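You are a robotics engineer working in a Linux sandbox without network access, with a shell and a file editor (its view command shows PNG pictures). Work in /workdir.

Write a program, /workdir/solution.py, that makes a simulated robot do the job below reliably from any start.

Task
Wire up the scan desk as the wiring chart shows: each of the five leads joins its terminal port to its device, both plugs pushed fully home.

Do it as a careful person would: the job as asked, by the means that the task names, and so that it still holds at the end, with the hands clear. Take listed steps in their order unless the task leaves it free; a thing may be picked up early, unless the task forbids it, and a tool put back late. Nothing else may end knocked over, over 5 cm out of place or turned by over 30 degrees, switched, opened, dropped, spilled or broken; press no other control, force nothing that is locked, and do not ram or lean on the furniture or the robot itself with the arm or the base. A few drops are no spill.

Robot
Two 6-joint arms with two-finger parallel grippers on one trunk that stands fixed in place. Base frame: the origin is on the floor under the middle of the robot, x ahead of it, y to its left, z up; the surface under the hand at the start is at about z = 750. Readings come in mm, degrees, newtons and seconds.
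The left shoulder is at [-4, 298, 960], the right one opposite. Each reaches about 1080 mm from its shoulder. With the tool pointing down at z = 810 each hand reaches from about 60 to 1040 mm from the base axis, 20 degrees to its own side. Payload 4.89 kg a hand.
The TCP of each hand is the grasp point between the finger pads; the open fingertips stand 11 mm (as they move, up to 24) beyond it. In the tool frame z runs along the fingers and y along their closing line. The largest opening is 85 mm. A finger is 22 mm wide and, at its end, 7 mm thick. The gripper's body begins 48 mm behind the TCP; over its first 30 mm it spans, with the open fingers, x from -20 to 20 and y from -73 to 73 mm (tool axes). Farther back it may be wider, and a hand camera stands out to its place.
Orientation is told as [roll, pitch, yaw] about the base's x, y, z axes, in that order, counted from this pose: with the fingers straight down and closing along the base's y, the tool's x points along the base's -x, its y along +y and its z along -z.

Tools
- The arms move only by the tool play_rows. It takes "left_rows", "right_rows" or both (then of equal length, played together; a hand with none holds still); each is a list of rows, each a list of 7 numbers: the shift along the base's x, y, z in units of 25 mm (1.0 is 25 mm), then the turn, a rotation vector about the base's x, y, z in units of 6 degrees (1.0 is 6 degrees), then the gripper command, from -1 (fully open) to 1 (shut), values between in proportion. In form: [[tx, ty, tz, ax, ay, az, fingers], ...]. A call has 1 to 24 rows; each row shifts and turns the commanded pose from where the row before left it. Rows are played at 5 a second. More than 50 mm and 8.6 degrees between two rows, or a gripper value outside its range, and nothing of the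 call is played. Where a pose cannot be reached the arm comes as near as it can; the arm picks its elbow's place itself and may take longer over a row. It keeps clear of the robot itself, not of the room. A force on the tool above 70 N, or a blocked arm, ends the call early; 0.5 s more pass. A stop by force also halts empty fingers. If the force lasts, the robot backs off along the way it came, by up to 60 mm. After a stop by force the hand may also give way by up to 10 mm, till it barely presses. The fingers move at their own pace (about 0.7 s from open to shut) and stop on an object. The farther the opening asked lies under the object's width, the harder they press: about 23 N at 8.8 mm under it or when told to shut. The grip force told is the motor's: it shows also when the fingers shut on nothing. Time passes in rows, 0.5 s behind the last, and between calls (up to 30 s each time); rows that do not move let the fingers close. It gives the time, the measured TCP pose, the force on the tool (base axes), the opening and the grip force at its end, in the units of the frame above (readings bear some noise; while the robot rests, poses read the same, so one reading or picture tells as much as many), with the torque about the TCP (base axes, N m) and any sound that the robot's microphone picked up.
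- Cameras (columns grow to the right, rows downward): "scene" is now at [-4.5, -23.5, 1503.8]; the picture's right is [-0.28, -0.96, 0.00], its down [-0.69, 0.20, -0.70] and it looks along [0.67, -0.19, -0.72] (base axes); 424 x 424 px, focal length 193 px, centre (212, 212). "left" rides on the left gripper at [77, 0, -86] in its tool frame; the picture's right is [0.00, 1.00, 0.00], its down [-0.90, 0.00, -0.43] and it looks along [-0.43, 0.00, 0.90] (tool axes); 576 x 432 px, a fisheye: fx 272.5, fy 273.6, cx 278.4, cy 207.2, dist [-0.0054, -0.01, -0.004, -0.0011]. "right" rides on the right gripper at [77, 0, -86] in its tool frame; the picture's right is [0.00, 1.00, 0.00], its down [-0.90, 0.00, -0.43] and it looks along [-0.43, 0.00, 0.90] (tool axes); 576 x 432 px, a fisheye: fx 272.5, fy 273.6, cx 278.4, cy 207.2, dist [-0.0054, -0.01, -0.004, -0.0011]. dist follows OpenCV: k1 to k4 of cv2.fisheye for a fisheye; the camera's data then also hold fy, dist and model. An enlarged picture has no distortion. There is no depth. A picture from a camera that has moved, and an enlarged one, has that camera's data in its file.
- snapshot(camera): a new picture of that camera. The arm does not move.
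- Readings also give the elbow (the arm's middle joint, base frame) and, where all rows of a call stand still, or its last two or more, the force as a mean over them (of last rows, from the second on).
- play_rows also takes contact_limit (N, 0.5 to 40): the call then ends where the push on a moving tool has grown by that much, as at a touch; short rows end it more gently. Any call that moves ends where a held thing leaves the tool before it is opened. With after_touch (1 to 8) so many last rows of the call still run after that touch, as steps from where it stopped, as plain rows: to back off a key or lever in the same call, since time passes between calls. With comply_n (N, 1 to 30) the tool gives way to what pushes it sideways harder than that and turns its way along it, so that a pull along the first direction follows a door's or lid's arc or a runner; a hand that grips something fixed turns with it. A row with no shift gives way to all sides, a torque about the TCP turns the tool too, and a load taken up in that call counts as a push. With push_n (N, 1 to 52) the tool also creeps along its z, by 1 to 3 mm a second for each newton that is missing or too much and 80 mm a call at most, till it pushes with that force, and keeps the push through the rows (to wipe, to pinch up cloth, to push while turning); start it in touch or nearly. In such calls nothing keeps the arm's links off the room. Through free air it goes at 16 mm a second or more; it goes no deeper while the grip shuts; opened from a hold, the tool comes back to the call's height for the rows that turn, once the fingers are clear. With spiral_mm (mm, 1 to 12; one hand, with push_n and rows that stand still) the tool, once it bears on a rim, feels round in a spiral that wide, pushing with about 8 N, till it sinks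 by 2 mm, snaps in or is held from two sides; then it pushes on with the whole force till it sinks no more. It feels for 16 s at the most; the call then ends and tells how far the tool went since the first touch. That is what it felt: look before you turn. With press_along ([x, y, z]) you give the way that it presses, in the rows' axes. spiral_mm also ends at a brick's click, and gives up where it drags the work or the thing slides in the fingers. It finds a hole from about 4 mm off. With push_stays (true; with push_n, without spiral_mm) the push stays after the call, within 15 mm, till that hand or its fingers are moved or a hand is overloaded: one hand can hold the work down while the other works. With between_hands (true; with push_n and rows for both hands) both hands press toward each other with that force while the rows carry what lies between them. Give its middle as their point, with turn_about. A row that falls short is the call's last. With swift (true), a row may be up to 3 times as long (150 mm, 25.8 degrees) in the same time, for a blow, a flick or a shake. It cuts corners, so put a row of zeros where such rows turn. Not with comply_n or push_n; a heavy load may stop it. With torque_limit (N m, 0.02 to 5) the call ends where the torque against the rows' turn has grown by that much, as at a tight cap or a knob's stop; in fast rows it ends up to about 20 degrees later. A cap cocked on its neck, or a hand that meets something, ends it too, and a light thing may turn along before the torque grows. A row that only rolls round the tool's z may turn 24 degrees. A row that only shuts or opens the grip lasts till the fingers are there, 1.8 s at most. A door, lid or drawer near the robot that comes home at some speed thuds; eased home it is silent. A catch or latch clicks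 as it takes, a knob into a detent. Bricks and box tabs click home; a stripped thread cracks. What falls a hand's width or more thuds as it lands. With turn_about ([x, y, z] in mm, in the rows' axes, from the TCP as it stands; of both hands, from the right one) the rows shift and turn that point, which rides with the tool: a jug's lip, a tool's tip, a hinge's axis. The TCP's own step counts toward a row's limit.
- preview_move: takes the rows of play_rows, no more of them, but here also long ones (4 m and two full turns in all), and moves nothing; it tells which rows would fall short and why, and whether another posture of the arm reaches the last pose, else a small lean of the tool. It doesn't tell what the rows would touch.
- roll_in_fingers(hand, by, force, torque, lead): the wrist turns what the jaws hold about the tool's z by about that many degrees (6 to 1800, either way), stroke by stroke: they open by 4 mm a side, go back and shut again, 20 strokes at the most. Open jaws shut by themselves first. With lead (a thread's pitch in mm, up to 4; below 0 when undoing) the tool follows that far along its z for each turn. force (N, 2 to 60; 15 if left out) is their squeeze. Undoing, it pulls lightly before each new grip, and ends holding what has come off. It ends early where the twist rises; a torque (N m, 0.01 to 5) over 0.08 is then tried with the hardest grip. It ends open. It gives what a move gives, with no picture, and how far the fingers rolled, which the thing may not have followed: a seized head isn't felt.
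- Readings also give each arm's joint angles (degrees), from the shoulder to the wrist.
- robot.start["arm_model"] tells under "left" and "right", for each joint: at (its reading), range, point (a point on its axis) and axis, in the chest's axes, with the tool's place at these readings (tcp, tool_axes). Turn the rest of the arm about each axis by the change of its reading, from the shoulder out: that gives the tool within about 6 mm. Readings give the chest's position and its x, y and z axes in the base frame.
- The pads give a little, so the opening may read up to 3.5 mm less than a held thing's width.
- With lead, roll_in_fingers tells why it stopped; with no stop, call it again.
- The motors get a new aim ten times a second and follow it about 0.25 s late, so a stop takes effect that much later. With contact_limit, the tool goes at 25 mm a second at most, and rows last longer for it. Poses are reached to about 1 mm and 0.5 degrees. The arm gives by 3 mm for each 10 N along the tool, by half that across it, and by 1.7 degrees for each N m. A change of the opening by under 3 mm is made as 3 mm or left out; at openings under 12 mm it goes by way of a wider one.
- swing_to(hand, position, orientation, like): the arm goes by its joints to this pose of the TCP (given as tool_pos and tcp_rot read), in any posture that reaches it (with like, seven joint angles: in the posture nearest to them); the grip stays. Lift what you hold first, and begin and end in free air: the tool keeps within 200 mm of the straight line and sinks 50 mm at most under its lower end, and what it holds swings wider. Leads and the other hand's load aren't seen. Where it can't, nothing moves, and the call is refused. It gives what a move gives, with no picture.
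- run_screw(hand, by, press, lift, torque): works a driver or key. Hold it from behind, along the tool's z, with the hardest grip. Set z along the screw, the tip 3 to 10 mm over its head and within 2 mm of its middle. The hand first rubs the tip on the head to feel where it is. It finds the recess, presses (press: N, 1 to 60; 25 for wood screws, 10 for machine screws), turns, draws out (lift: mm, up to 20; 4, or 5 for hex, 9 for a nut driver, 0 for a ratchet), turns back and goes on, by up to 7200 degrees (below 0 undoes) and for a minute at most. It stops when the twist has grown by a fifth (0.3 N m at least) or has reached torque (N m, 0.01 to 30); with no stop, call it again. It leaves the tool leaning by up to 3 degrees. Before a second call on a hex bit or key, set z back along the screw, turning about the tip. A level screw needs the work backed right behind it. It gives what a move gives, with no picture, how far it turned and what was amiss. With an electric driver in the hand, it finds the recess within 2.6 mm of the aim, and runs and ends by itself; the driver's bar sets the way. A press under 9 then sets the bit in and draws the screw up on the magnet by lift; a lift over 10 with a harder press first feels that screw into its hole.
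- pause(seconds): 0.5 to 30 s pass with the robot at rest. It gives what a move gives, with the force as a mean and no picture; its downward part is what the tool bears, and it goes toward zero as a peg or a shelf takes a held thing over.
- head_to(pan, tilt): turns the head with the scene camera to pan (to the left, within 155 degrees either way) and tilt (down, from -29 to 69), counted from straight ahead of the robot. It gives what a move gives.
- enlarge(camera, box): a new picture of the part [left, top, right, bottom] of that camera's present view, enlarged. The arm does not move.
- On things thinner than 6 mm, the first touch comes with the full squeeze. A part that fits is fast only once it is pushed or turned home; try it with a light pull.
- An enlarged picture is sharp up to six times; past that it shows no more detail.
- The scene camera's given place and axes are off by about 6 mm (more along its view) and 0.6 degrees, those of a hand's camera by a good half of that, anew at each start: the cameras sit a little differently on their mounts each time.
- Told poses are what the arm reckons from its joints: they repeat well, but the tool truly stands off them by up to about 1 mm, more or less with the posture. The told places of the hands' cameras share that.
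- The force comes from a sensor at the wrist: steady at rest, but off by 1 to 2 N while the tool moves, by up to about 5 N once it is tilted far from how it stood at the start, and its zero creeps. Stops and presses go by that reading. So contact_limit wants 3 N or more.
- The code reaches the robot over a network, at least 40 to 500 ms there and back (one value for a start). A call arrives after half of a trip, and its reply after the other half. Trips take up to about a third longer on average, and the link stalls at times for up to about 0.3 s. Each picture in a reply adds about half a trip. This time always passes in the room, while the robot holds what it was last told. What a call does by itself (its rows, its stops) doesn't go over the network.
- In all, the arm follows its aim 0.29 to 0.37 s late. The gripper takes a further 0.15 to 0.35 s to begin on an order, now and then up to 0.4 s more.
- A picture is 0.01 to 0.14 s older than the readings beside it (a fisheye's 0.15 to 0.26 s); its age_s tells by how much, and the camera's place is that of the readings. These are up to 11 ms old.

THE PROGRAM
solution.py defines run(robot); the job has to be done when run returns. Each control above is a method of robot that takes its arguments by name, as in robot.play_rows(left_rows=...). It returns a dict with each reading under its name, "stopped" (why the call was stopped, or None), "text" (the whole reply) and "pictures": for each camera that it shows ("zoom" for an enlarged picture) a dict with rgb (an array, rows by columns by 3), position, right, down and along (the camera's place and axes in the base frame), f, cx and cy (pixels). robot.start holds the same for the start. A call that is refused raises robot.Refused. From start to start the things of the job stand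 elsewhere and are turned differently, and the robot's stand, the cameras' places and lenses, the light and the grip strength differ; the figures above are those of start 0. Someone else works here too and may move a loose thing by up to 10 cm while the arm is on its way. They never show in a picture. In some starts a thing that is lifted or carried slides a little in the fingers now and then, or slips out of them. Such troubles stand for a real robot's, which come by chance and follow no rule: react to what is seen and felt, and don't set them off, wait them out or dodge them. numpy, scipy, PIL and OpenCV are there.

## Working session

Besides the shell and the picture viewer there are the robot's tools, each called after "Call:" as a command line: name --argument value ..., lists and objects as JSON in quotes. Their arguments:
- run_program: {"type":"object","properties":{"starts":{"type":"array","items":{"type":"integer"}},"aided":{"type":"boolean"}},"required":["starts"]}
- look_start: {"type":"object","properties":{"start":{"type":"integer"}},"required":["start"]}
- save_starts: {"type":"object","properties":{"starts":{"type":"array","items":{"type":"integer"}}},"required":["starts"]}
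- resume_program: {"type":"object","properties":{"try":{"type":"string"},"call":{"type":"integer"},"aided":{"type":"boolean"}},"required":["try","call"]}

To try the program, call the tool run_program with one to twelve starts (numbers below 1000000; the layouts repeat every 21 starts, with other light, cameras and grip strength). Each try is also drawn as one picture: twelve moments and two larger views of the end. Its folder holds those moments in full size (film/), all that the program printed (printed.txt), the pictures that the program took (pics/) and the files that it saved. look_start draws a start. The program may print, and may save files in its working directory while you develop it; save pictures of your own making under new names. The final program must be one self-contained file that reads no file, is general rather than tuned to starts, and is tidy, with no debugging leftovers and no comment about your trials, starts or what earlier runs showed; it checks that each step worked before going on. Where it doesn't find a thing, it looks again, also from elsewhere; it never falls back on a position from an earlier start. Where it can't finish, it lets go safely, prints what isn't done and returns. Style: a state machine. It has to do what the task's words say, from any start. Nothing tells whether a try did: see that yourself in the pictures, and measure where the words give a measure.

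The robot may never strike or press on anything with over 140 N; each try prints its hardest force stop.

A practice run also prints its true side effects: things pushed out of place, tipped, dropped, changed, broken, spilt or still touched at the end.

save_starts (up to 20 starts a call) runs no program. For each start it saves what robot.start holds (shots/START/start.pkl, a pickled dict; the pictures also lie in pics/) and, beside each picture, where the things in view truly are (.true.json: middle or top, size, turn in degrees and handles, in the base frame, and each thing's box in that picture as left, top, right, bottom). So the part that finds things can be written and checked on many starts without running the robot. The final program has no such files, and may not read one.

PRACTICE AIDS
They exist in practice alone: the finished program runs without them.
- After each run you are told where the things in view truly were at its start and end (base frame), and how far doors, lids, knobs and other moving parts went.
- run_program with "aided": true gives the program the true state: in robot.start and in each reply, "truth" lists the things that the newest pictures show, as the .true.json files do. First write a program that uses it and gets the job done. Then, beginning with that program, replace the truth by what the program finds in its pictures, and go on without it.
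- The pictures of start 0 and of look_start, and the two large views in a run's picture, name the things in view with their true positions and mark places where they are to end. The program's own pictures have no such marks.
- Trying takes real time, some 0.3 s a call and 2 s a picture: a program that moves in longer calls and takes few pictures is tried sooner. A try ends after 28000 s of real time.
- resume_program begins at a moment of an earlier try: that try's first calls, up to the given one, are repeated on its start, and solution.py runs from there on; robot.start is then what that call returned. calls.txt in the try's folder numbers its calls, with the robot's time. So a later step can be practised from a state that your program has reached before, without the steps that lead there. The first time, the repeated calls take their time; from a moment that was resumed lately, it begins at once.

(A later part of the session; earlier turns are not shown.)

```bash
cd /workdir; mkdir -p dev view; cat > dev/mont.py <<'E'
import pickle, cv2, numpy as np
ims=[]
for s in range(21):
    d=pickle.load(open(f'shots/{s}/start.pkl','rb'))
    im=d['pictures']['scene']['rgb'][60:290,60:360]
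    im=cv2.resize(im,None,fx=1.6,fy=1.6,interpolation=cv2.INTER_CUBIC).copy()
    cv2.putText(im,str(s),(5,25),0,1,(255,0,0),2)
    ims.append(im)
    print(s,d['left_tool_pos'],d['right_tool_pos'],d['head pan, tilt'],d['pictures']['scene']['position'],d['pictures']['scene']['f'],d['pictures']['left']['f'],d['pictures']['right']['f'], d['chest position'])
ims+= [np.zeros_like(ims[0])]*3
for k in range(2):
    m=np.vstack([np.hstack(ims[k*12+r*4:k*12+r*4+4]) for r in range(3)])
    cv2.imwrite(f'view/m{k}.png',m[:,:,::-1])
E
python3 dev/mont.py
python3 - <<'E'
import json
for s in range(21):
    t=json.load(open(f'/workdir/shots/{s}/pics/000_scene.true.json'))['things']
    print(s)
    for x in t:
        if 'size' in x: print('   ',x['name'],x['centre'],x['size'],x['yaw'],x['tilt'],x['foot_top_z'])
E
```

```text
0 [471.3, 53.5, 1119.6] [576.4, -547.7, 1045.1] [-16.1, 45.7] [  -4.5  -23.5 1503.8] 193.1 272.5 272.5 [0.0, 0.2, 960.1]
1 [556.2, 69.5, 1056.4] [423.8, -453.4, 1111.7] [-12.8, 41.8] [-1.0000e-01 -1.9500e+01  1.5097e+03] 196.4 272.5 272.5 [-0.0, 0.2, 960.0]
2 [560.3, -16.7, 1068.7] [520.6, -507.4, 1017.9] [-20.2, 50.5] [ -10.7  -27.7 1497. ] 209.3 272.5 272.5 [0.1, -0.2, 960.0]
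3 [551.7, 98.1, 1091.9] [587.5, -549.5, 1064.0] [-17.8, 43.3] [  -3.2  -26.6 1507.5] 158.5 272.5 272.5 [-0.1, -0.0, 960.1]
4 [471.6, 51.6, 1111.0] [507.4, -464.3, 1056.8] [-10.1, 41.6] [ 9.00e-01 -1.54e+01  1.51e+03] 198.8 272.5 272.5 [-0.1, -0.2, 960.2]
5 [473.8, 18.5, 1122.8] [575.9, -560.6, 1091.5] [-24.4, 37.7] [  -3.   -37.7 1516.1] 174.5 272.5 272.5 [0.1, -0.0, 960.1]
6 [556.3, 70.4, 1028.1] [495.3, -420.7, 1056.1] [-16.7, 47.2] [  -6.   -24.  1501.7] 206.5 272.5 272.5 [0.2, -0.1, 960.1]
7 [561.0, 0.4, 1054.5] [596.0, -539.7, 1072.4] [-20.9, 43.1] [  -2.7  -31.9 1505.9] 166.5 272.5 272.5 [0.0, -0.1, 959.8]
8 [560.2, -21.8, 1086.1] [606.5, -503.6, 1099.9] [-16.0, 47.1] [  -5.7  -23.1 1501.8] 191.7 272.5 272.5 [-0.0, -0.0, 959.9]
9 [560.4, -6.5, 1041.5] [543.1, -488.4, 1067.1] [-16.1, 42.6] [  -1.9  -24.2 1508.6] 197.8 272.5 272.5 [0.1, -0.1, 960.0]
10 [553.9, 86.3, 1040.8] [568.5, -393.3, 1033.7] [-15.2, 44.2] [  -2.8  -22.5 1506.1] 183.6 272.5 272.5 [0.1, -0.0, 960.0]
11 [560.4, 2.0, 1049.3] [553.2, -555.5, 1106.0] [-14.5, 33.3] [   4.8  -23.6 1523.3] 178.1 272.5 272.5 [-0.0, -0.0, 960.1]
12 [559.6, 32.5, 1019.6] [473.1, -529.3, 1088.9] [-14.4, 46.6] [  -4.6  -21.  1502.5] 160.8 272.5 272.5 [-0.1, 0.0, 959.9]
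13 [559.8, 27.8, 1082.4] [494.2, -536.7, 1079.5] [-23.9, 34.6] [-1.0000e+00 -3.7700e+01  1.5211e+03] 187.3 272.5 272.5 [0.1, 0.1, 959.8]
14 [471.8, 47.3, 1123.9] [515.2, -574.7, 1075.8] [-18.5, 43.7] [  -3.9  -27.5 1506.9] 205.4 272.5 272.5 [0.1, -0.1, 959.9]
15 [558.5, 46.7, 1073.8] [462.6, -447.2, 1114.3] [-16.5, 43.1] [  -2.6  -24.7 1507.7] 184.3 272.5 272.5 [0.0, -0.1, 959.8]
16 [560.3, 4.8, 1083.7] [516.8, -462.6, 1073.6] [-18.1, 44.8] [  -4.6  -26.7 1505.2] 188.1 272.5 272.5 [0.1, 0.1, 959.9]
17 [560.5, -10.5, 1085.9] [492.4, -382.4, 1113.7] [-9.7, 34.2] [   6.   -15.7 1521.8] 159.4 272.5 272.5 [-0.1, 0.2, 960.2]
18 [556.4, 62.5, 1031.5] [539.8, -587.8, 1051.7] [-19.8, 45.7] [  -6.3  -28.8 1503.8] 169.1 272.5 272.5 [0.1, 0.2, 960.1]
19 [558.9, 41.7, 1059.8] [528.7, -514.7, 1094.4] [-14.8, 50.7] [  -8.6  -20.5 1496.7] 211.2 272.5 272.5 [0.2, -0.1, 960.1]
20 [557.4, 59.0, 1099.2] [463.7, -452.3, 1089.1] [-20.5, 42.2] [  -3.8  -30.7 1509.2] 206.3 272.5 272.5 [-0.0, 0.1, 960.1]
0
    green plug [785.0, 14.0, 755.0] [17.0, 10.0, 47.0] -91.0 90 [750.0, 760.0]
    green plug [784.0, -52.0, 755.0] [17.0, 10.0, 47.0] -91.0 90 [750.0, 760.0]
    blue plug [869.0, -18.0, 755.0] [17.0, 10.0, 47.0] -102.0 90 [750.0, 760.0]
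    blue plug [856.0, -83.0, 755.0] [17.0, 10.0, 47.0] -102.0 90 [750.0, 760.0]
    red plug [860.0, -212.0, 755.0] [17.0, 10.0, 47.0] -117.0 90 [750.0, 760.0]
    red plug [830.0, -271.0, 755.0] [17.0, 10.0, 47.0] -117.0 90 [750.0, 760.0]
    yellow plug [786.0, -364.0, 756.0] [15.0, 13.0, 51.0] -60.0 90 [750.0, 763.0]
    yellow plug [845.0, -412.0, 756.0] [15.0, 13.0, 51.0] -52.0 90 [750.0, 763.0]
    purple plug [844.0, -505.0, 756.0] [11.0, 11.0, 52.0] -105.0 88 [749.0, 763.0]
    purple plug [828.0, -574.0, 755.0] [11.0, 11.0, 52.0] -103.0 90 [750.0, 761.0]
1
    green plug [804.0, 98.0, 755.0] [17.0, 10.0, 47.0] -106.0 90 [750.0, 760.0]
    green plug [786.0, 34.0, 755.0] [17.0, 10.0, 47.0] -106.0 90 [750.0, 760.0]
    blue plug [799.0, -82.0, 755.0] [17.0, 10.0, 47.0] -72.0 90 [750.0, 760.0]
    red plug [806.0, -227.0, 755.0] [17.0, 10.0, 47.0] -76.0 90 [750.0, 760.0]
    red plug [842.0, -290.0, 755.0] [17.0, 10.0, 47.0] -79.0 90 [750.0, 760.0]
    yellow plug [868.0, -445.0, 756.0] [15.0, 13.0, 51.0] -106.0 90 [750.0, 763.0]
    yellow plug [850.0, -509.0, 756.0] [15.0, 13.0, 51.0] -106.0 90 [750.0, 763.0]
    purple plug [828.0, -612.0, 755.0] [11.0, 11.0, 52.0] -104.0 90 [750.0, 761.0]
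    purple plug [811.0, -676.0, 755.0] [11.0, 11.0, 52.0] -105.0 90 [750.0, 761.0]
2
    green plug [768.0, 75.0, 755.0] [17.0, 10.0, 47.0] -108.0 90 [750.0, 760.0]
    green plug [748.0, 12.0, 755.0] [17.0, 10.0, 47.0] -108.0 90 [750.0, 760.0]
    blue plug [812.0, -83.0, 755.0] [17.0, 10.0, 47.0] -109.0 90 [750.0, 760.0]
    blue plug [790.0, -145.0, 755.0] [17.0, 10.0, 47.0] -109.0 90 [750.0, 760.0]
    red plug [845.0, -325.0, 755.0] [17.0, 10.0, 47.0] -91.0 90 [750.0, 760.0]
    red plug [813.0, -385.0, 756.0] [17.0, 10.0, 47.0] -83.0 87 [750.0, 762.0]
    yellow plug [848.0, -444.0, 756.0] [15.0, 13.0, 51.0] -111.0 90 [750.0, 763.0]
    yellow plug [831.0, -503.0, 756.0] [15.0, 13.0, 51.0] -112.0 90 [750.0, 763.0]
    purple plug [766.0, -570.0, 755.0] [11.0, 11.0, 52.0] -81.0 90 [750.0, 761.0]
    purple plug [776.0, -634.0, 755.0] [11.0, 11.0, 52.0] -81.0 90 [750.0, 761.0]
3
    green plug [844.0, 72.0, 755.0] [17.0, 10.0, 47.0] -99.0 90 [750.0, 760.0]
    green plug [833.0, 7.0, 755.0] [17.0, 10.0, 47.0] -99.0 90 [750.0, 760.0]
    blue plug [819.0, -59.0, 755.0] [17.0, 10.0, 47.0] -82.0 90 [750.0, 760.0]
    blue plug [775.0, -137.0, 755.0] [17.0, 10.0, 47.0] -70.0 89 [750.0, 761.0]
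    red plug [832.0, -165.0, 755.0] [17.0, 10.0, 47.0] -74.0 90 [750.0, 760.0]
    red plug [839.0, -228.0, 755.0] [17.0, 10.0, 47.0] -83.0 90 [750.0, 760.0]
    yellow plug [836.0, -305.0, 756.0] [15.0, 13.0, 51.0] -94.0 90 [750.0, 763.0]
    yellow plug [831.0, -371.0, 756.0] [15.0, 13.0, 51.0] -95.0 90 [750.0, 763.0]
    purple plug [787.0, -544.0, 755.0] [11.0, 11.0, 52.0] -106.0 90 [750.0, 761.0]
    purple plug [769.0, -607.0, 755.0] [11.0, 11.0, 52.0] -106.0 90 [750.0, 761.0]
4
    green plug [785.0, 92.0, 755.0] [17.0, 10.0, 47.0] -121.0 90 [750.0, 760.0]
    green plug [751.0, 35.0, 755.0] [17.0, 10.0, 47.0] -121.0 90 [750.0, 760.0]
    blue plug [865.0, -48.0, 755.0] [17.0, 10.0, 47.0] -88.0 90 [750.0, 760.0]
    blue plug [867.0, -114.0, 755.0] [17.0, 10.0, 47.0] -88.0 90 [750.0, 760.0]
    red plug [818.0, -294.0, 755.0] [17.0, 10.0, 47.0] -68.0 90 [750.0, 760.0]
    yellow plug [758.0, -360.0, 757.0] [15.0, 13.0, 51.0] -82.0 88 [749.0, 764.0]
    yellow plug [757.0, -434.0, 757.0] [15.0, 13.0, 51.0] -82.0 88 [750.0, 764.0]
    purple plug [839.0, -524.0, 755.0] [11.0, 11.0, 52.0] -113.0 90 [750.0, 761.0]
    purple plug [814.0, -584.0, 755.0] [11.0, 11.0, 52.0] -114.0 90 [750.0, 761.0]
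5
    green plug [741.0, -27.0, 755.0] [17.0, 10.0, 47.0] -101.0 90 [750.0, 760.0]
    green plug [729.0, -92.0, 755.0] [17.0, 10.0, 47.0] -101.0 90 [750.0, 760.0]
    blue plug [850.0, -62.0, 755.0] [17.0, 10.0, 47.0] -112.0 90 [750.0, 760.0]
    blue plug [825.0, -123.0, 755.0] [17.0, 10.0, 47.0] -112.0 90 [750.0, 760.0]
    red plug [820.0, -237.0, 755.0] [17.0, 10.0, 47.0] -95.0 90 [750.0, 760.0]
    red plug [797.0, -302.0, 755.0] [17.0, 10.0, 47.0] -95.0 90 [750.0, 760.0]
    yellow plug [865.0, -366.0, 756.0] [15.0, 13.0, 51.0] -91.0 90 [750.0, 763.0]
    yellow plug [858.0, -432.0, 756.0] [15.0, 13.0, 51.0] -96.0 90 [750.0, 763.0]
    purple plug [740.0, -472.0, 755.0] [11.0, 11.0, 52.0] -88.0 90 [749.0, 762.0]
    purple plug [742.0, -536.0, 755.0] [11.0, 11.0, 52.0] -88.0 90 [749.0, 762.0]
6
    green plug [815.0, 82.0, 755.0] [17.0, 10.0, 47.0] -71.0 90 [750.0, 760.0]
    green plug [813.0, 7.0, 755.0] [17.0, 10.0, 47.0] -61.0 90 [750.0, 760.0]
    red plug [828.0, -301.0, 755.0] [17.0, 10.0, 47.0] -125.0 90 [750.0, 760.0]
    red plug [790.0, -356.0, 755.0] [17.0, 10.0, 47.0] -125.0 90 [750.0, 760.0]
    yellow plug [844.0, -424.0, 756.0] [15.0, 13.0, 51.0] -116.0 90 [750.0, 763.0]
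    yellow plug [815.0, -484.0, 756.0] [15.0, 13.0, 51.0] -116.0 90 [750.0, 763.0]
    purple plug [848.0, -573.0, 755.0] [11.0, 11.0, 52.0] -102.0 90 [750.0, 761.0]
    purple plug [834.0, -637.0, 755.0] [11.0, 11.0, 52.0] -102.0 90 [750.0, 761.0]
7
    green plug [804.0, 39.0, 755.0] [17.0, 10.0, 47.0] -57.0 90 [750.0, 760.0]
    green plug [840.0, -16.0, 755.0] [17.0, 10.0, 47.0] -57.0 90 [750.0, 760.0]
    blue plug [763.0, -131.0, 755.0] [17.0, 10.0, 47.0] -63.0 90 [750.0, 760.0]
    blue plug [793.0, -190.0, 755.0] [17.0, 10.0, 47.0] -63.0 90 [750.0, 760.0]
    red plug [840.0, -295.0, 755.0] [17.0, 10.0, 47.0] -99.0 90 [750.0, 760.0]
    red plug [827.0, -360.0, 755.0] [17.0, 10.0, 47.0] -100.0 90 [750.0, 760.0]
    yellow plug [826.0, -421.0, 756.0] [15.0, 13.0, 51.0] -83.0 90 [750.0, 763.0]
    yellow plug [822.0, -495.0, 756.0] [15.0, 13.0, 51.0] -89.0 90 [750.0, 763.0]
    purple plug [839.0, -624.0, 755.0] [11.0, 11.0, 52.0] -118.0 90 [750.0, 761.0]
    purple plug [808.0, -682.0, 755.0] [11.0, 11.0, 52.0] -118.0 90 [750.0, 761.0]
8
    green plug [724.0, 63.0, 755.0] [17.0, 10.0, 47.0] -73.0 90 [750.0, 760.0]
    green plug [744.0, 0.0, 755.0] [17.0, 10.0, 47.0] -73.0 90 [750.0, 760.0]
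    blue plug [848.0, -132.0, 755.0] [17.0, 10.0, 47.0] -87.0 90 [750.0, 760.0]
    blue plug [851.0, -198.0, 755.0] [17.0, 10.0, 47.0] -87.0 90 [750.0, 760.0]
    red plug [828.0, -284.0, 755.0] [17.0, 10.0, 47.0] -88.0 90 [750.0, 760.0]
    red plug [830.0, -350.0, 755.0] [17.0, 10.0, 47.0] -88.0 90 [750.0, 760.0]
    yellow plug [855.0, -431.0, 756.0] [15.0, 13.0, 51.0] -84.0 90 [750.0, 763.0]
    yellow plug [862.0, -497.0, 756.0] [15.0, 13.0, 51.0] -85.0 90 [750.0, 763.0]
    purple plug [767.0, -592.0, 755.0] [11.0, 11.0, 52.0] -55.0 90 [750.0, 761.0]
    purple plug [805.0, -646.0, 755.0] [11.0, 11.0, 52.0] -55.0 90 [750.0, 761.0]
9
    green plug [853.0, 65.0, 755.0] [17.0, 10.0, 47.0] -109.0 90 [750.0, 760.0]
    green plug [831.0, 3.0, 755.0] [17.0, 10.0, 47.0] -109.0 90 [750.0, 760.0]
    blue plug [795.0, -105.0, 755.0] [17.0, 10.0, 47.0] -58.0 90 [750.0, 760.0]
    blue plug [830.0, -161.0, 755.0] [17.0, 10.0, 47.0] -58.0 90 [750.0, 760.0]
    red plug [829.0, -307.0, 755.0] [17.0, 10.0, 47.0] -89.0 90 [750.0, 760.0]
    yellow plug [846.0, -358.0, 756.0] [15.0, 13.0, 51.0] -90.0 90 [750.0, 763.0]
    yellow plug [823.0, -422.0, 757.0] [15.0, 13.0, 51.0] -90.0 89 [750.0, 764.0]
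    purple plug [859.0, -463.0, 755.0] [11.0, 11.0, 52.0] -93.0 90 [750.0, 761.0]
    purple plug [857.0, -528.0, 755.0] [11.0, 11.0, 52.0] -93.0 90 [750.0, 761.0]
10
    green plug [853.0, 76.0, 755.0] [17.0, 10.0, 47.0] -108.0 90 [750.0, 760.0]
    green plug [832.0, 14.0, 755.0] [17.0, 10.0, 47.0] -108.0 90 [750.0, 760.0]
    blue plug [818.0, -73.0, 755.0] [17.0, 10.0, 47.0] -121.0 90 [750.0, 760.0]
    blue plug [786.0, -130.0, 755.0] [17.0, 10.0, 47.0] -127.0 90 [750.0, 760.0]
    red plug [855.0, -236.0, 755.0] [17.0, 10.0, 47.0] -88.0 90 [750.0, 760.0]
    yellow plug [802.0, -303.0, 757.0] [15.0, 13.0, 51.0] -96.0 89 [750.0, 764.0]
    yellow plug [801.0, -373.0, 757.0] [15.0, 13.0, 51.0] -95.0 87 [749.0, 765.0]
    purple plug [857.0, -425.0, 755.0] [11.0, 11.0, 52.0] -104.0 90 [750.0, 761.0]
    purple plug [839.0, -488.0, 755.0] [11.0, 11.0, 52.0] -107.0 90 [750.0, 761.0]
11
    green plug [819.0, 65.0, 755.0] [17.0, 10.0, 47.0] -79.0 90 [750.0, 760.0]
    green plug [835.0, 2.0, 755.0] [17.0, 10.0, 47.0] -81.0 89 [750.0, 761.0]
    blue plug [826.0, -93.0, 755.0] [17.0, 10.0, 47.0] -128.0 90 [750.0, 760.0]
    blue plug [786.0, -145.0, 755.0] [17.0, 10.0, 47.0] -127.0 90 [750.0, 760.0]
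    red plug [859.0, -164.0, 755.0] [17.0, 10.0, 47.0] -101.0 90 [750.0, 760.0]
    red plug [846.0, -229.0, 755.0] [17.0, 10.0, 47.0] -101.0 90 [750.0, 760.0]
    yellow plug [808.0, -414.0, 756.0] [15.0, 13.0, 51.0] -95.0 90 [750.0, 763.0]
    yellow plug [802.0, -480.0, 756.0] [15.0, 13.0, 51.0] -95.0 90 [750.0, 763.0]
    purple plug [817.0, -597.0, 755.0] [11.0, 11.0, 52.0] -56.0 90 [750.0, 761.0]
    purple plug [854.0, -652.0, 755.0] [11.0, 11.0, 52.0] -56.0 90 [750.0, 761.0]
12
    green plug [839.0, 87.0, 755.0] [17.0, 10.0, 47.0] -104.0 90 [750.0, 760.0]
    green plug [823.0, 23.0, 755.0] [17.0, 10.0, 47.0] -105.0 90 [750.0, 760.0]
    blue plug [851.0, -118.0, 755.0] [17.0, 10.0, 47.0] -118.0 90 [750.0, 760.0]
    blue plug [820.0, -177.0, 755.0] [17.0, 10.0, 47.0] -118.0 90 [750.0, 760.0]
    red plug [865.0, -322.0, 755.0] [17.0, 10.0, 47.0] -93.0 90 [750.0, 760.0]
    yellow plug [872.0, -374.0, 756.0] [15.0, 13.0, 51.0] -94.0 90 [750.0, 763.0]
    yellow plug [873.0, -440.0, 756.0] [15.0, 13.0, 51.0] -89.0 90 [750.0, 763.0]
    purple plug [787.0, -529.0, 755.0] [11.0, 11.0, 52.0] -59.0 90 [750.0, 761.0]
    purple plug [821.0, -586.0, 755.0] [11.0, 11.0, 52.0] -59.0 90 [750.0, 761.0]
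13
    green plug [795.0, 72.0, 755.0] [17.0, 10.0, 47.0] -57.0 90 [750.0, 760.0]
    green plug [831.0, 15.0, 755.0] [17.0, 10.0, 47.0] -52.0 90 [750.0, 760.0]
    blue plug [854.0, -88.0, 755.0] [17.0, 10.0, 47.0] -97.0 90 [750.0, 760.0]
    blue plug [837.0, -154.0, 755.0] [17.0, 10.0, 47.0] -97.0 90 [750.0, 760.0]
    red plug [809.0, -285.0, 755.0] [17.0, 10.0, 47.0] -109.0 90 [750.0, 760.0]
    yellow plug [759.0, -420.0, 756.0] [15.0, 13.0, 51.0] -61.0 90 [750.0, 763.0]
    yellow plug [801.0, -473.0, 756.0] [15.0, 13.0, 51.0] -50.0 90 [750.0, 763.0]
    purple plug [786.0, -523.0, 756.0] [11.0, 11.0, 52.0] -71.0 87 [749.0, 763.0]
    purple plug [792.0, -595.0, 756.0] [11.0, 11.0, 52.0] -94.0 89 [749.0, 762.0]
14
    green plug [800.0, 31.0, 755.0] [17.0, 10.0, 47.0] -107.0 90 [750.0, 760.0]
    green plug [780.0, -32.0, 755.0] [17.0, 10.0, 47.0] -107.0 90 [750.0, 760.0]
    blue plug [820.0, -97.0, 755.0] [17.0, 10.0, 47.0] -95.0 90 [750.0, 760.0]
    blue plug [814.0, -163.0, 755.0] [17.0, 10.0, 47.0] -95.0 90 [750.0, 760.0]
    yellow plug [858.0, -378.0, 756.0] [15.0, 13.0, 51.0] -126.0 90 [750.0, 763.0]
    yellow plug [819.0, -431.0, 756.0] [15.0, 13.0, 51.0] -126.0 90 [750.0, 763.0]
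    purple plug [794.0, -560.0, 755.0] [11.0, 11.0, 52.0] -99.0 90 [750.0, 761.0]
    purple plug [784.0, -625.0, 755.0] [11.0, 11.0, 52.0] -99.0 90 [750.0, 761.0]
15
    green plug [816.0, 53.0, 755.0] [17.0, 10.0, 47.0] -118.0 90 [750.0, 760.0]
    green plug [784.0, -5.0, 755.0] [17.0, 10.0, 47.0] -118.0 90 [750.0, 760.0]
    blue plug [785.0, -96.0, 755.0] [17.0, 10.0, 47.0] -112.0 90 [750.0, 760.0]
    blue plug [760.0, -157.0, 755.0] [17.0, 10.0, 47.0] -112.0 90 [750.0, 760.0]
    red plug [868.0, -129.0, 755.0] [17.0, 10.0, 47.0] -108.0 90 [750.0, 760.0]
    yellow plug [779.0, -287.0, 756.0] [15.0, 13.0, 51.0] -96.0 90 [750.0, 763.0]
    yellow plug [771.0, -353.0, 756.0] [15.0, 13.0, 51.0] -96.0 90 [750.0, 763.0]
    purple plug [799.0, -465.0, 755.0] [11.0, 11.0, 52.0] -87.0 90 [750.0, 761.0]
    purple plug [803.0, -530.0, 755.0] [11.0, 11.0, 52.0] -87.0 90 [750.0, 761.0]
16
    green plug [715.0, 65.0, 755.0] [17.0, 10.0, 47.0] -77.0 90 [750.0, 760.0]
    green plug [731.0, 1.0, 755.0] [17.0, 10.0, 47.0] -77.0 90 [750.0, 760.0]
    blue plug [783.0, -88.0, 755.0] [17.0, 10.0, 47.0] -83.0 88 [750.0, 761.0]
    blue plug [793.0, -153.0, 755.0] [17.0, 10.0, 47.0] -89.0 90 [750.0, 760.0]
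    red plug [857.0, -137.0, 755.0] [17.0, 10.0, 47.0] -104.0 90 [750.0, 760.0]
    yellow plug [817.0, -408.0, 756.0] [15.0, 13.0, 51.0] -101.0 90 [750.0, 763.0]
    yellow plug [804.0, -473.0, 756.0] [15.0, 13.0, 51.0] -101.0 90 [750.0, 763.0]
    purple plug [868.0, -556.0, 755.0] [11.0, 11.0, 52.0] -95.0 90 [750.0, 761.0]
    purple plug [862.0, -622.0, 755.0] [11.0, 11.0, 52.0] -95.0 90 [750.0, 761.0]
17
    green plug [746.0, -24.0, 755.0] [17.0, 10.0, 47.0] -89.0 90 [750.0, 760.0]
    green plug [747.0, -90.0, 755.0] [17.0, 10.0, 47.0] -89.0 90 [750.0, 760.0]
    blue plug [833.0, -124.0, 755.0] [17.0, 10.0, 47.0] -77.0 90 [750.0, 760.0]
    blue plug [847.0, -188.0, 755.0] [17.0, 10.0, 47.0] -77.0 90 [750.0, 760.0]
    red plug [799.0, -255.0, 755.0] [17.0, 10.0, 47.0] -56.0 90 [750.0, 760.0]
    red plug [841.0, -302.0, 755.0] [17.0, 10.0, 47.0] -63.0 90 [750.0, 760.0]
    yellow plug [841.0, -408.0, 756.0] [15.0, 13.0, 51.0] -101.0 90 [750.0, 763.0]
    yellow plug [825.0, -491.0, 756.0] [15.0, 13.0, 51.0] -111.0 90 [750.0, 763.0]
    purple plug [773.0, -515.0, 755.0] [11.0, 11.0, 52.0] -117.0 90 [749.0, 762.0]
    purple plug [783.0, -596.0, 755.0] [11.0, 11.0, 52.0] -110.0 90 [750.0, 761.0]
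18
    green plug [712.0, 47.0, 755.0] [17.0, 10.0, 47.0] -80.0 90 [750.0, 760.0]
    green plug [723.0, -18.0, 755.0] [17.0, 10.0, 47.0] -80.0 90 [750.0, 760.0]
    blue plug [764.0, -84.0, 755.0] [17.0, 10.0, 47.0] -62.0 90 [750.0, 760.0]
    blue plug [796.0, -141.0, 755.0] [17.0, 10.0, 47.0] -62.0 90 [750.0, 760.0]
    red plug [811.0, -230.0, 755.0] [17.0, 10.0, 47.0] -67.0 90 [750.0, 760.0]
    red plug [836.0, -291.0, 755.0] [17.0, 10.0, 47.0] -69.0 90 [750.0, 760.0]
    yellow plug [821.0, -385.0, 757.0] [15.0, 13.0, 51.0] -107.0 90 [750.0, 763.0]
    yellow plug [776.0, -425.0, 756.0] [15.0, 13.0, 51.0] -117.0 90 [750.0, 763.0]
    purple plug [782.0, -578.0, 755.0] [11.0, 11.0, 52.0] -107.0 90 [750.0, 761.0]
    purple plug [763.0, -641.0, 755.0] [11.0, 11.0, 52.0] -107.0 90 [750.0, 761.0]
19
    green plug [790.0, 126.0, 755.0] [17.0, 10.0, 47.0] -119.0 90 [750.0, 760.0]
    green plug [758.0, 69.0, 755.0] [17.0, 10.0, 47.0] -119.0 90 [750.0, 760.0]
    blue plug [806.0, -52.0, 755.0] [17.0, 10.0, 47.0] -96.0 90 [750.0, 760.0]
    blue plug [799.0, -118.0, 755.0] [17.0, 10.0, 47.0] -96.0 90 [750.0, 760.0]
    red plug [818.0, -194.0, 755.0] [17.0, 10.0, 47.0] -88.0 90 [750.0, 760.0]
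    red plug [821.0, -260.0, 755.0] [17.0, 10.0, 47.0] -88.0 90 [750.0, 760.0]
    yellow plug [825.0, -359.0, 756.0] [15.0, 13.0, 51.0] -60.0 90 [750.0, 763.0]
    yellow plug [858.0, -416.0, 756.0] [15.0, 13.0, 51.0] -60.0 90 [750.0, 763.0]
    purple plug [766.0, -529.0, 755.0] [11.0, 11.0, 52.0] -65.0 90 [750.0, 761.0]
    purple plug [793.0, -589.0, 755.0] [11.0, 11.0, 52.0] -65.0 90 [750.0, 761.0]
20
    green plug [839.0, 56.0, 755.0] [17.0, 10.0, 47.0] -76.0 90 [750.0, 760.0]
    green plug [861.0, -7.0, 755.0] [17.0, 10.0, 47.0] -74.0 90 [750.0, 760.0]
    blue plug [869.0, -65.0, 755.0] [17.0, 10.0, 47.0] -111.0 88 [750.0, 761.0]
    blue plug [847.0, -114.0, 755.0] [17.0, 10.0, 47.0] -100.0 90 [750.0, 760.0]
    red plug [814.0, -201.0, 755.0] [17.0, 10.0, 47.0] -53.0 90 [750.0, 760.0]
    red plug [854.0, -254.0, 755.0] [17.0, 10.0, 47.0] -53.0 90 [750.0, 760.0]
    yellow plug [817.0, -444.0, 756.0] [15.0, 13.0, 51.0] -90.0 90 [750.0, 763.0]
    yellow plug [817.0, -510.0, 756.0] [15.0, 13.0, 51.0] -89.0 90 [750.0, 763.0]
    purple plug [790.0, -584.0, 755.0] [11.0, 11.0, 52.0] -118.0 90 [749.0, 762.0]
    purple plug [774.0, -646.0, 755.0] [11.0, 11.0, 52.0] -110.0 90 [750.0, 761.0]
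```

View /workdir/view/m0.png

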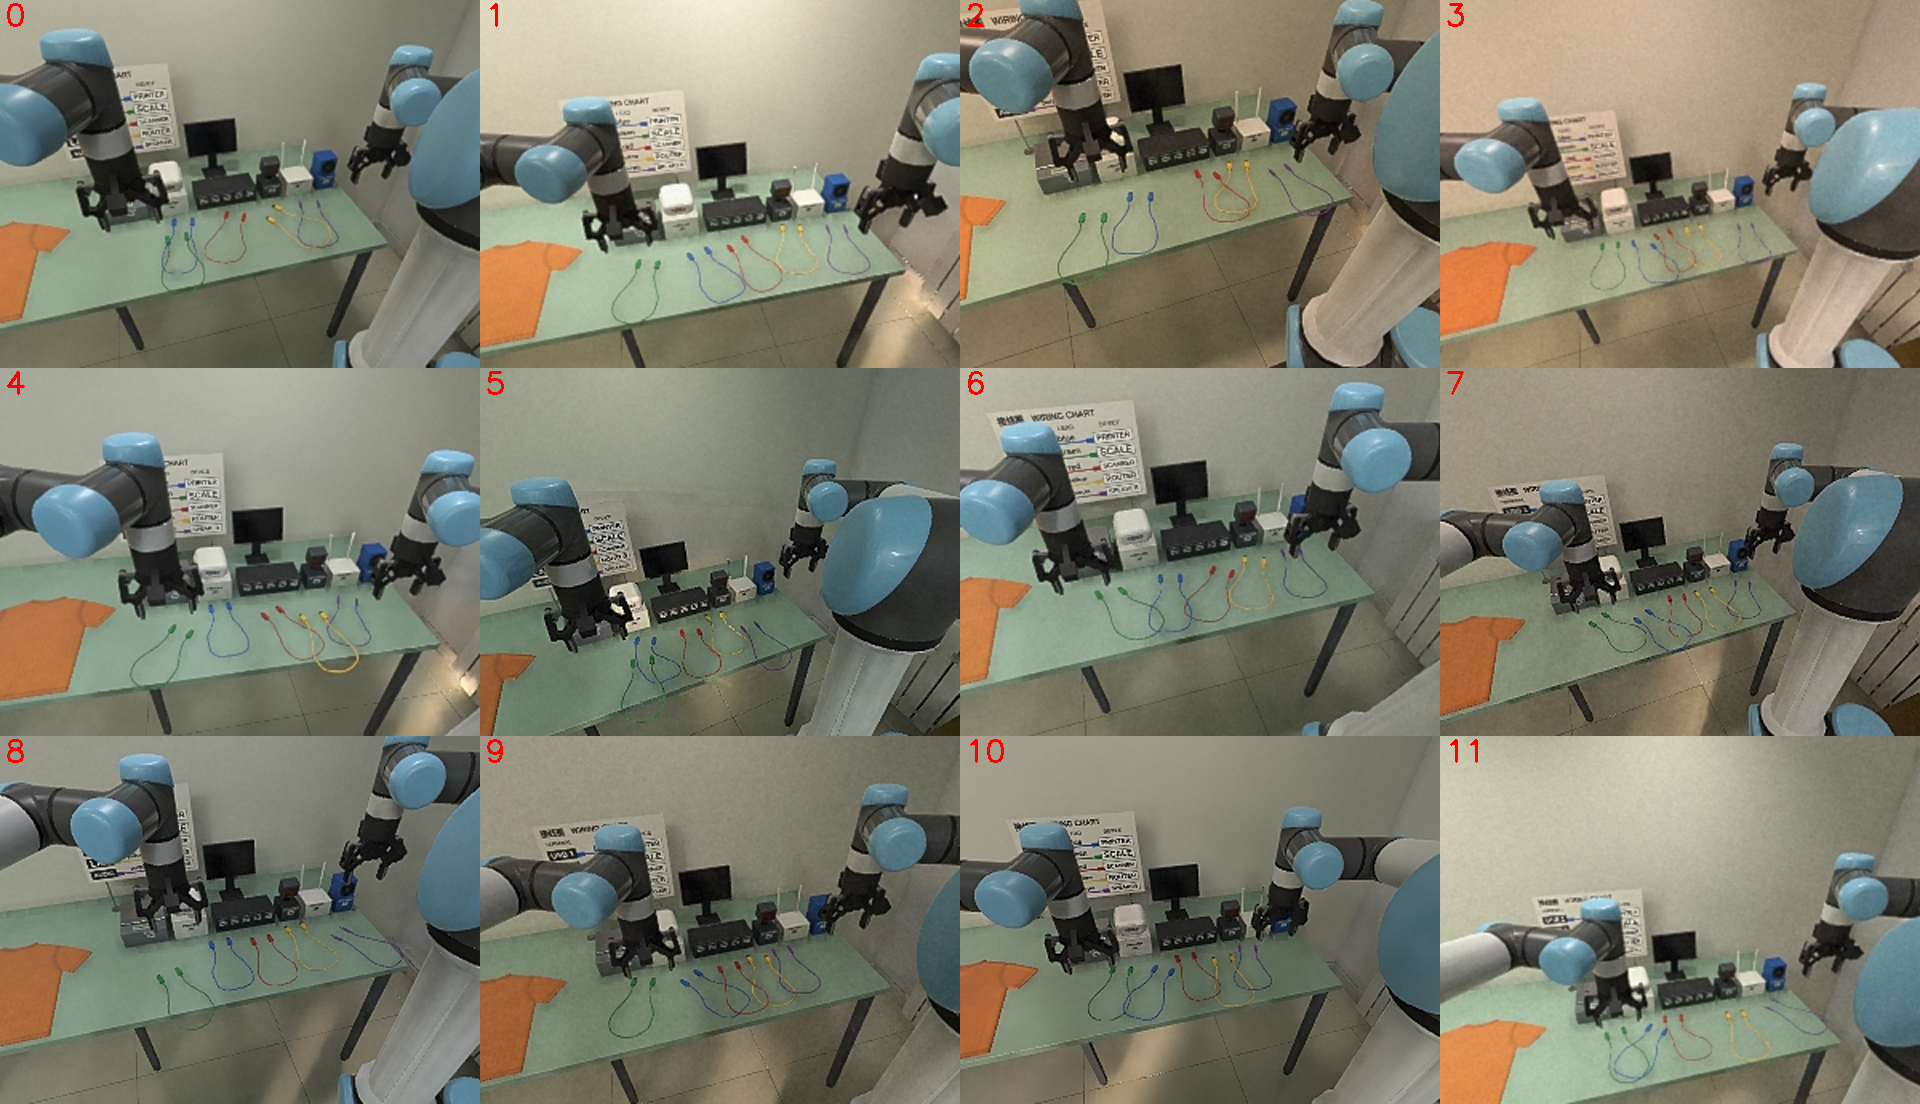

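View /workdir/view/m1.png

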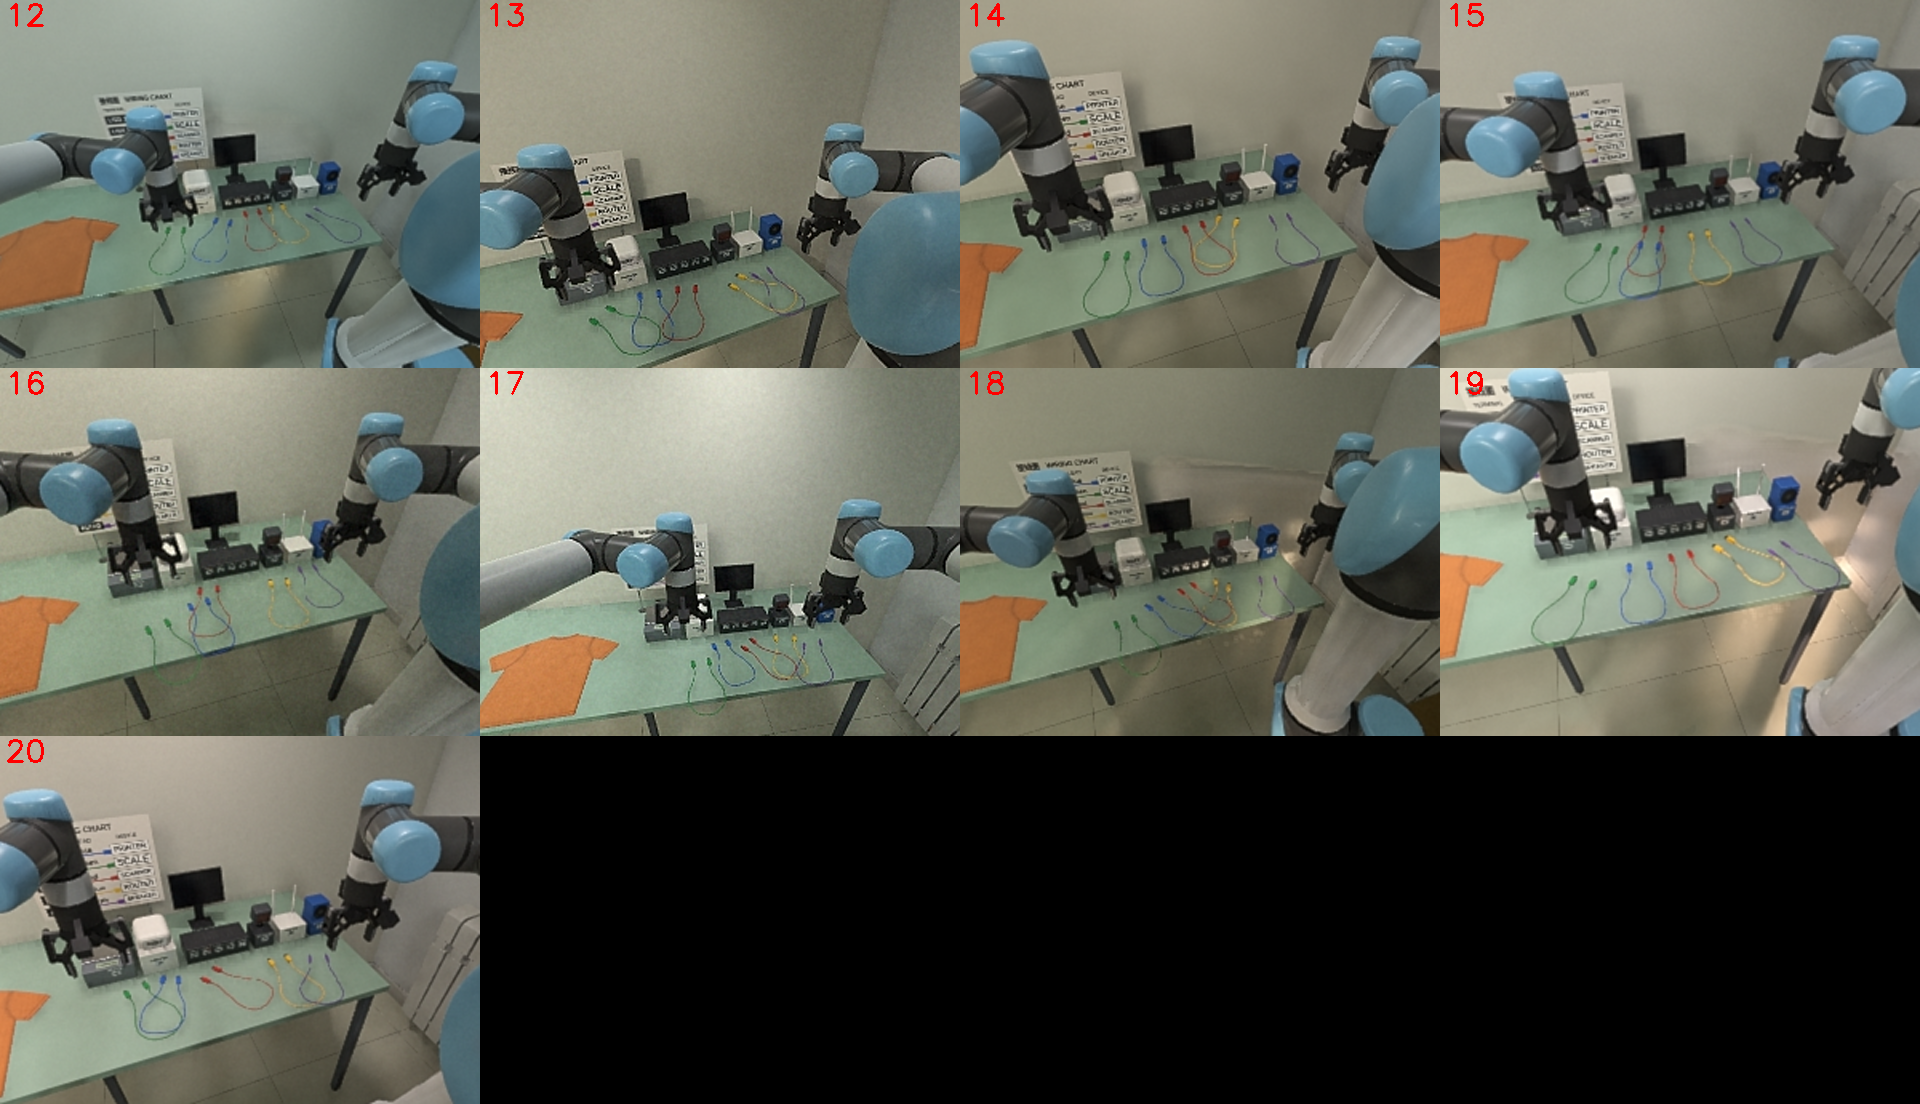

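```bash
cd /workdir; cat > dev/base.py <<'E'
import numpy as np, cv2, pickle
from scipy.spatial.transform import Rotation as Rot
R0=np.diag([-1.,1,-1])
def rot_of(rpy): return Rot.from_euler('xyz',rpy,degrees=True).as_matrix()@R0
class Rig:
    def __init__(s,robot):
        s.r=robot; s.last=robot.start; s.grip={'left':-1,'right':-1}; s.n=0
    def pose(s,h):
        return np.array(s.last[h+'_tool_pos'],float),rot_of(s.last[h+'_tcp_rot'])
    def move(s,h,p,R,grip=None,step=40,turn=7,**kw):
        if grip is not None: s.grip[h]=grip
        p0,Ra=s.pose(h)
        d=np.array(p,float)-p0; rv=Rot.from_matrix(R@Ra.T).as_rotvec(degrees=True)
        n=int(max(1,np.ceil(np.linalg.norm(d)/step),np.ceil(np.linalg.norm(rv)/turn)))
        row=[*map(float,d/n/25),*map(float,rv/n/6),s.grip[h]]
        while n>0:
            k=min(n,24); n-=k
            s.last=s.r.play_rows(**{h+'_rows':[row]*k},**kw)
            if s.last['stopped']: print('stopped',s.last['stopped']); break
        return s.last
    def keep(s,name,pic):
        pickle.dump({'pic':pic,'read':{k:v for k,v in s.last.items() if k!='pictures'}},open(f'{name}.pkl','wb'))
E
cat dev/base.py > solution.py; cat >> solution.py <<'E'
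def run(robot):
    g=Rig(robot)
    r=g.move('left',[500,450,1100],rot_of([0,0,0]))
    print(r.keys(), r['text'], r['pictures'].keys())
    r=robot.head_to(pan=0,tilt=25); print(r['text'], r['pictures'].keys())
    r=robot.snapshot(camera='scene'); print(r['text'])
    r=robot.enlarge(camera='scene',box=[130,160,260,290]); print(r['text'],{k:v if k!='rgb' else v.shape for k,v in r['pictures']['zoom'].items()})
    r=robot.enlarge(camera='scene',box=[200,220,330,330])
    for y in (-450,-330,-200):
        r=g.move('right',[800,y,850],rot_of([0,-40,0]))
        print(r['text'])
        r=robot.snapshot(camera='right')
        r=robot.enlarge(camera='right',box=[180,150,380,350])
    g.move('right',[650,-550,1000],rot_of([0,0,0]))
    for y in (100,-30):
        r=g.move('left',[800,y,850],rot_of([0,-40,0]))
        print(r['text'])
        r=robot.snapshot(camera='left')
        r=robot.enlarge(camera='left',box=[180,150,380,350])
E
```

```text
(no output)
```

Call:
run_program --starts '[0]' --aided true

```text
start 0: the program ran to its end; ended at 22 s after 21 calls; force stops 0; side effects: none; picture: runs/004_start0/film.png
truly, at the start (base frame, mm): green lead middle [646.0, -17.0, 752.0]; green plug middle [785.0, 14.0, 755.0], turned -91.0 degrees; green plug middle [784.0, -52.0, 755.0], turned -91.0 degrees; blue lead middle [724.0, -22.0, 756.0]; blue plug middle [869.0, -18.0, 755.0], turned -102.0 degrees; blue plug middle [856.0, -83.0, 755.0], turned -102.0 degrees; red lead middle [721.0, -179.0, 752.0]; red plug middle [860.0, -212.0, 755.0], turned -117.0 degrees; red plug middle [830.0, -271.0, 755.0], turned -117.0 degrees; yellow lead middle [704.0, -471.0, 752.0]; yellow plug middle [786.0, -364.0, 756.0], turned -60.0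 degrees; yellow plug middle [845.0, -412.0, 756.0], turned -52.0 degrees; purple lead middle [699.0, -504.0, 754.0]; purple plug middle [844.0, -505.0, 756.0], turned -105.0 degrees; purple plug middle [828.0, -574.0, 755.0], turned -103.0 degrees
truly, at the end (base frame, mm): green lead middle [646.0, -17.0, 752.0]; green plug middle [785.0, 14.0, 755.0], turned -91.0 degrees; green plug middle [784.0, -52.0, 755.0], turned -91.0 degrees; blue lead middle [724.0, -22.0, 756.0]; blue plug middle [869.0, -18.0, 755.0], turned -102.0 degrees; blue plug middle [856.0, -83.0, 755.0], turned -102.0 degrees; red lead middle [721.0, -179.0, 752.0]; red plug middle [860.0, -212.0, 755.0], turned -117.0 degrees; red plug middle [830.0, -271.0, 755.0], turned -117.0 degrees; yellow lead middle [704.0, -471.0, 752.0]; yellow plug middle [786.0, -364.0, 756.0], turned -60.0 degrees; yellow plug middle [845.0, -412.0, 756.0], turned -52.0 degrees; purple lead middle [699.0, -504.0, 754.0]; purple plug middle [844.0, -505.0, 756.0], turned -105.0 degrees; purple plug middle [828.0, -574.0, 755.0], turned -103.0 degrees
nts allow a turn about the tool's z of: [170.0, -170.0]
chest position: [0.0, 0.3, 960.1]
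chest axes: [[1.0, 0.0001, 0.0], [-0.0001, 1.0, -0.0001], [0.0, 0.0001, 1.0]]
head pan, tilt: [0.0, 25.1]
time: 11.6
left_tool_pos: [500.2, 449.9, 1099.9]
left_tcp_rot: [0.0, 0.1, 0.0]
left_wrist_force: [0.2, 0.2, 0.0]
left_torque: [-0.02, 0.03, 0.01]
left_width: 85.3
left_grip_force: 0.1
left_joint angles: [-21.5, -9.4, 0.0, 104.9, 95.4, 90.0, -21.6]
left_elbow: [-2.2, 388.0, 1378.8]
right_tool_pos: [799.8, -200.4, 850.5]
right_tcp_rot: [0.1, -40.2, 0.4]
right_wrist_force: [0.8, 0.2, 0.8]
right_torque: [-0.03, 0.14, 0.01]
right_width: 85.3
right_grip_force: 0.0
right_joint angles: [8.1, 42.1, 0.0, 98.9, 181.0, 94.8, 5.9]
right_elbow: [340.9, -372.9, 1275.0]
right joints allow a turn about the tool's z of: [170.0, -180.0]
chest position: [0.0, 0.3, 960.1]
chest axes: [[1.0, 0.0001, 0.0], [-0.0001, 1.0, -0.0001], [0.0, 0.0001, 1.0]]
head pan, tilt: [0.0, 25.1]
time: 18.8
left_tool_pos: [799.4, 99.4, 849.3]
left_tcp_rot: [-0.2, -39.8, 0.3]
left_wrist_force: [-1.3, -0.4, -1.1]
left_torque: [0.02, -0.26, 0.08]
left_width: 85.3
left_grip_force: 0.1
left_joint angles: [17.1, 45.7, 0.0, 90.6, 174.9, 100.9, 13.6]
left_elbow: [348.9, 324.0, 1257.0]
right_tool_pos: [650.0, -549.7, 1000.2]
right_tcp_rot: [-0.2, 0.0, 0.0]
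right_wrist_force: [0.2, -0.1, -1.2]
right_torque: [0.0, 0.04, -0.01]
right_width: 85.3
right_grip_force: 0.0
right_joint angles: [-25.1, 16.1, 0.0, 92.7, 108.9, 90.2, -25.2]
right_elbow: [170.1, -463.8, 1367.9]
left joints allow a turn about the tool's z of: [180.0, -160.0]
chest position: [0.0, 0.1, 960.1]
chest axes: [[1.0, -0.0001, 0.0], [0.0001, 1.0, 0.0], [0.0, 0.0, 1.0]]
head pan, tilt: [0.0, 25.1]
time: 21.0
left_tool_pos: [800.8, -30.4, 849.8]
left_tcp_rot: [0.5, -40.2, -0.5]
left_wrist_force: [-1.2, -0.3, 0.8]
left_torque: [0.02, -0.07, 0.07]
left_width: 85.3
left_grip_force: 0.1
left_joint angles: [27.2, 52.7, 0.0, 75.5, 165.1, 107.3, 21.1]
left_elbow: [358.0, 259.1, 1217.1]
right_tool_pos: [650.2, -549.7, 1000.0]
right_tcp_rot: [-0.2, 0.0, 0.0]
right_wrist_force: [0.0, -0.8, -1.0]
right_torque: [0.1, 0.0, 0.0]
right_width: 85.3
right_grip_force: 0.0
right_joint angles: [-25.1, 16.1, 0.0, 92.7, 108.9, 90.2, -25.2]
right_elbow: [170.1, -463.8, 1367.9]
left joints allow a turn about the tool's z of: [190.0, -150.0]
chest position: [0.0, 0.1, 960.1]
chest axes: [[1.0, -0.0001, 0.0], [0.0001, 1.0, 0.0001], [0.0, -0.0001, 1.0]]
head pan, tilt: [0.0, 25.1]
```

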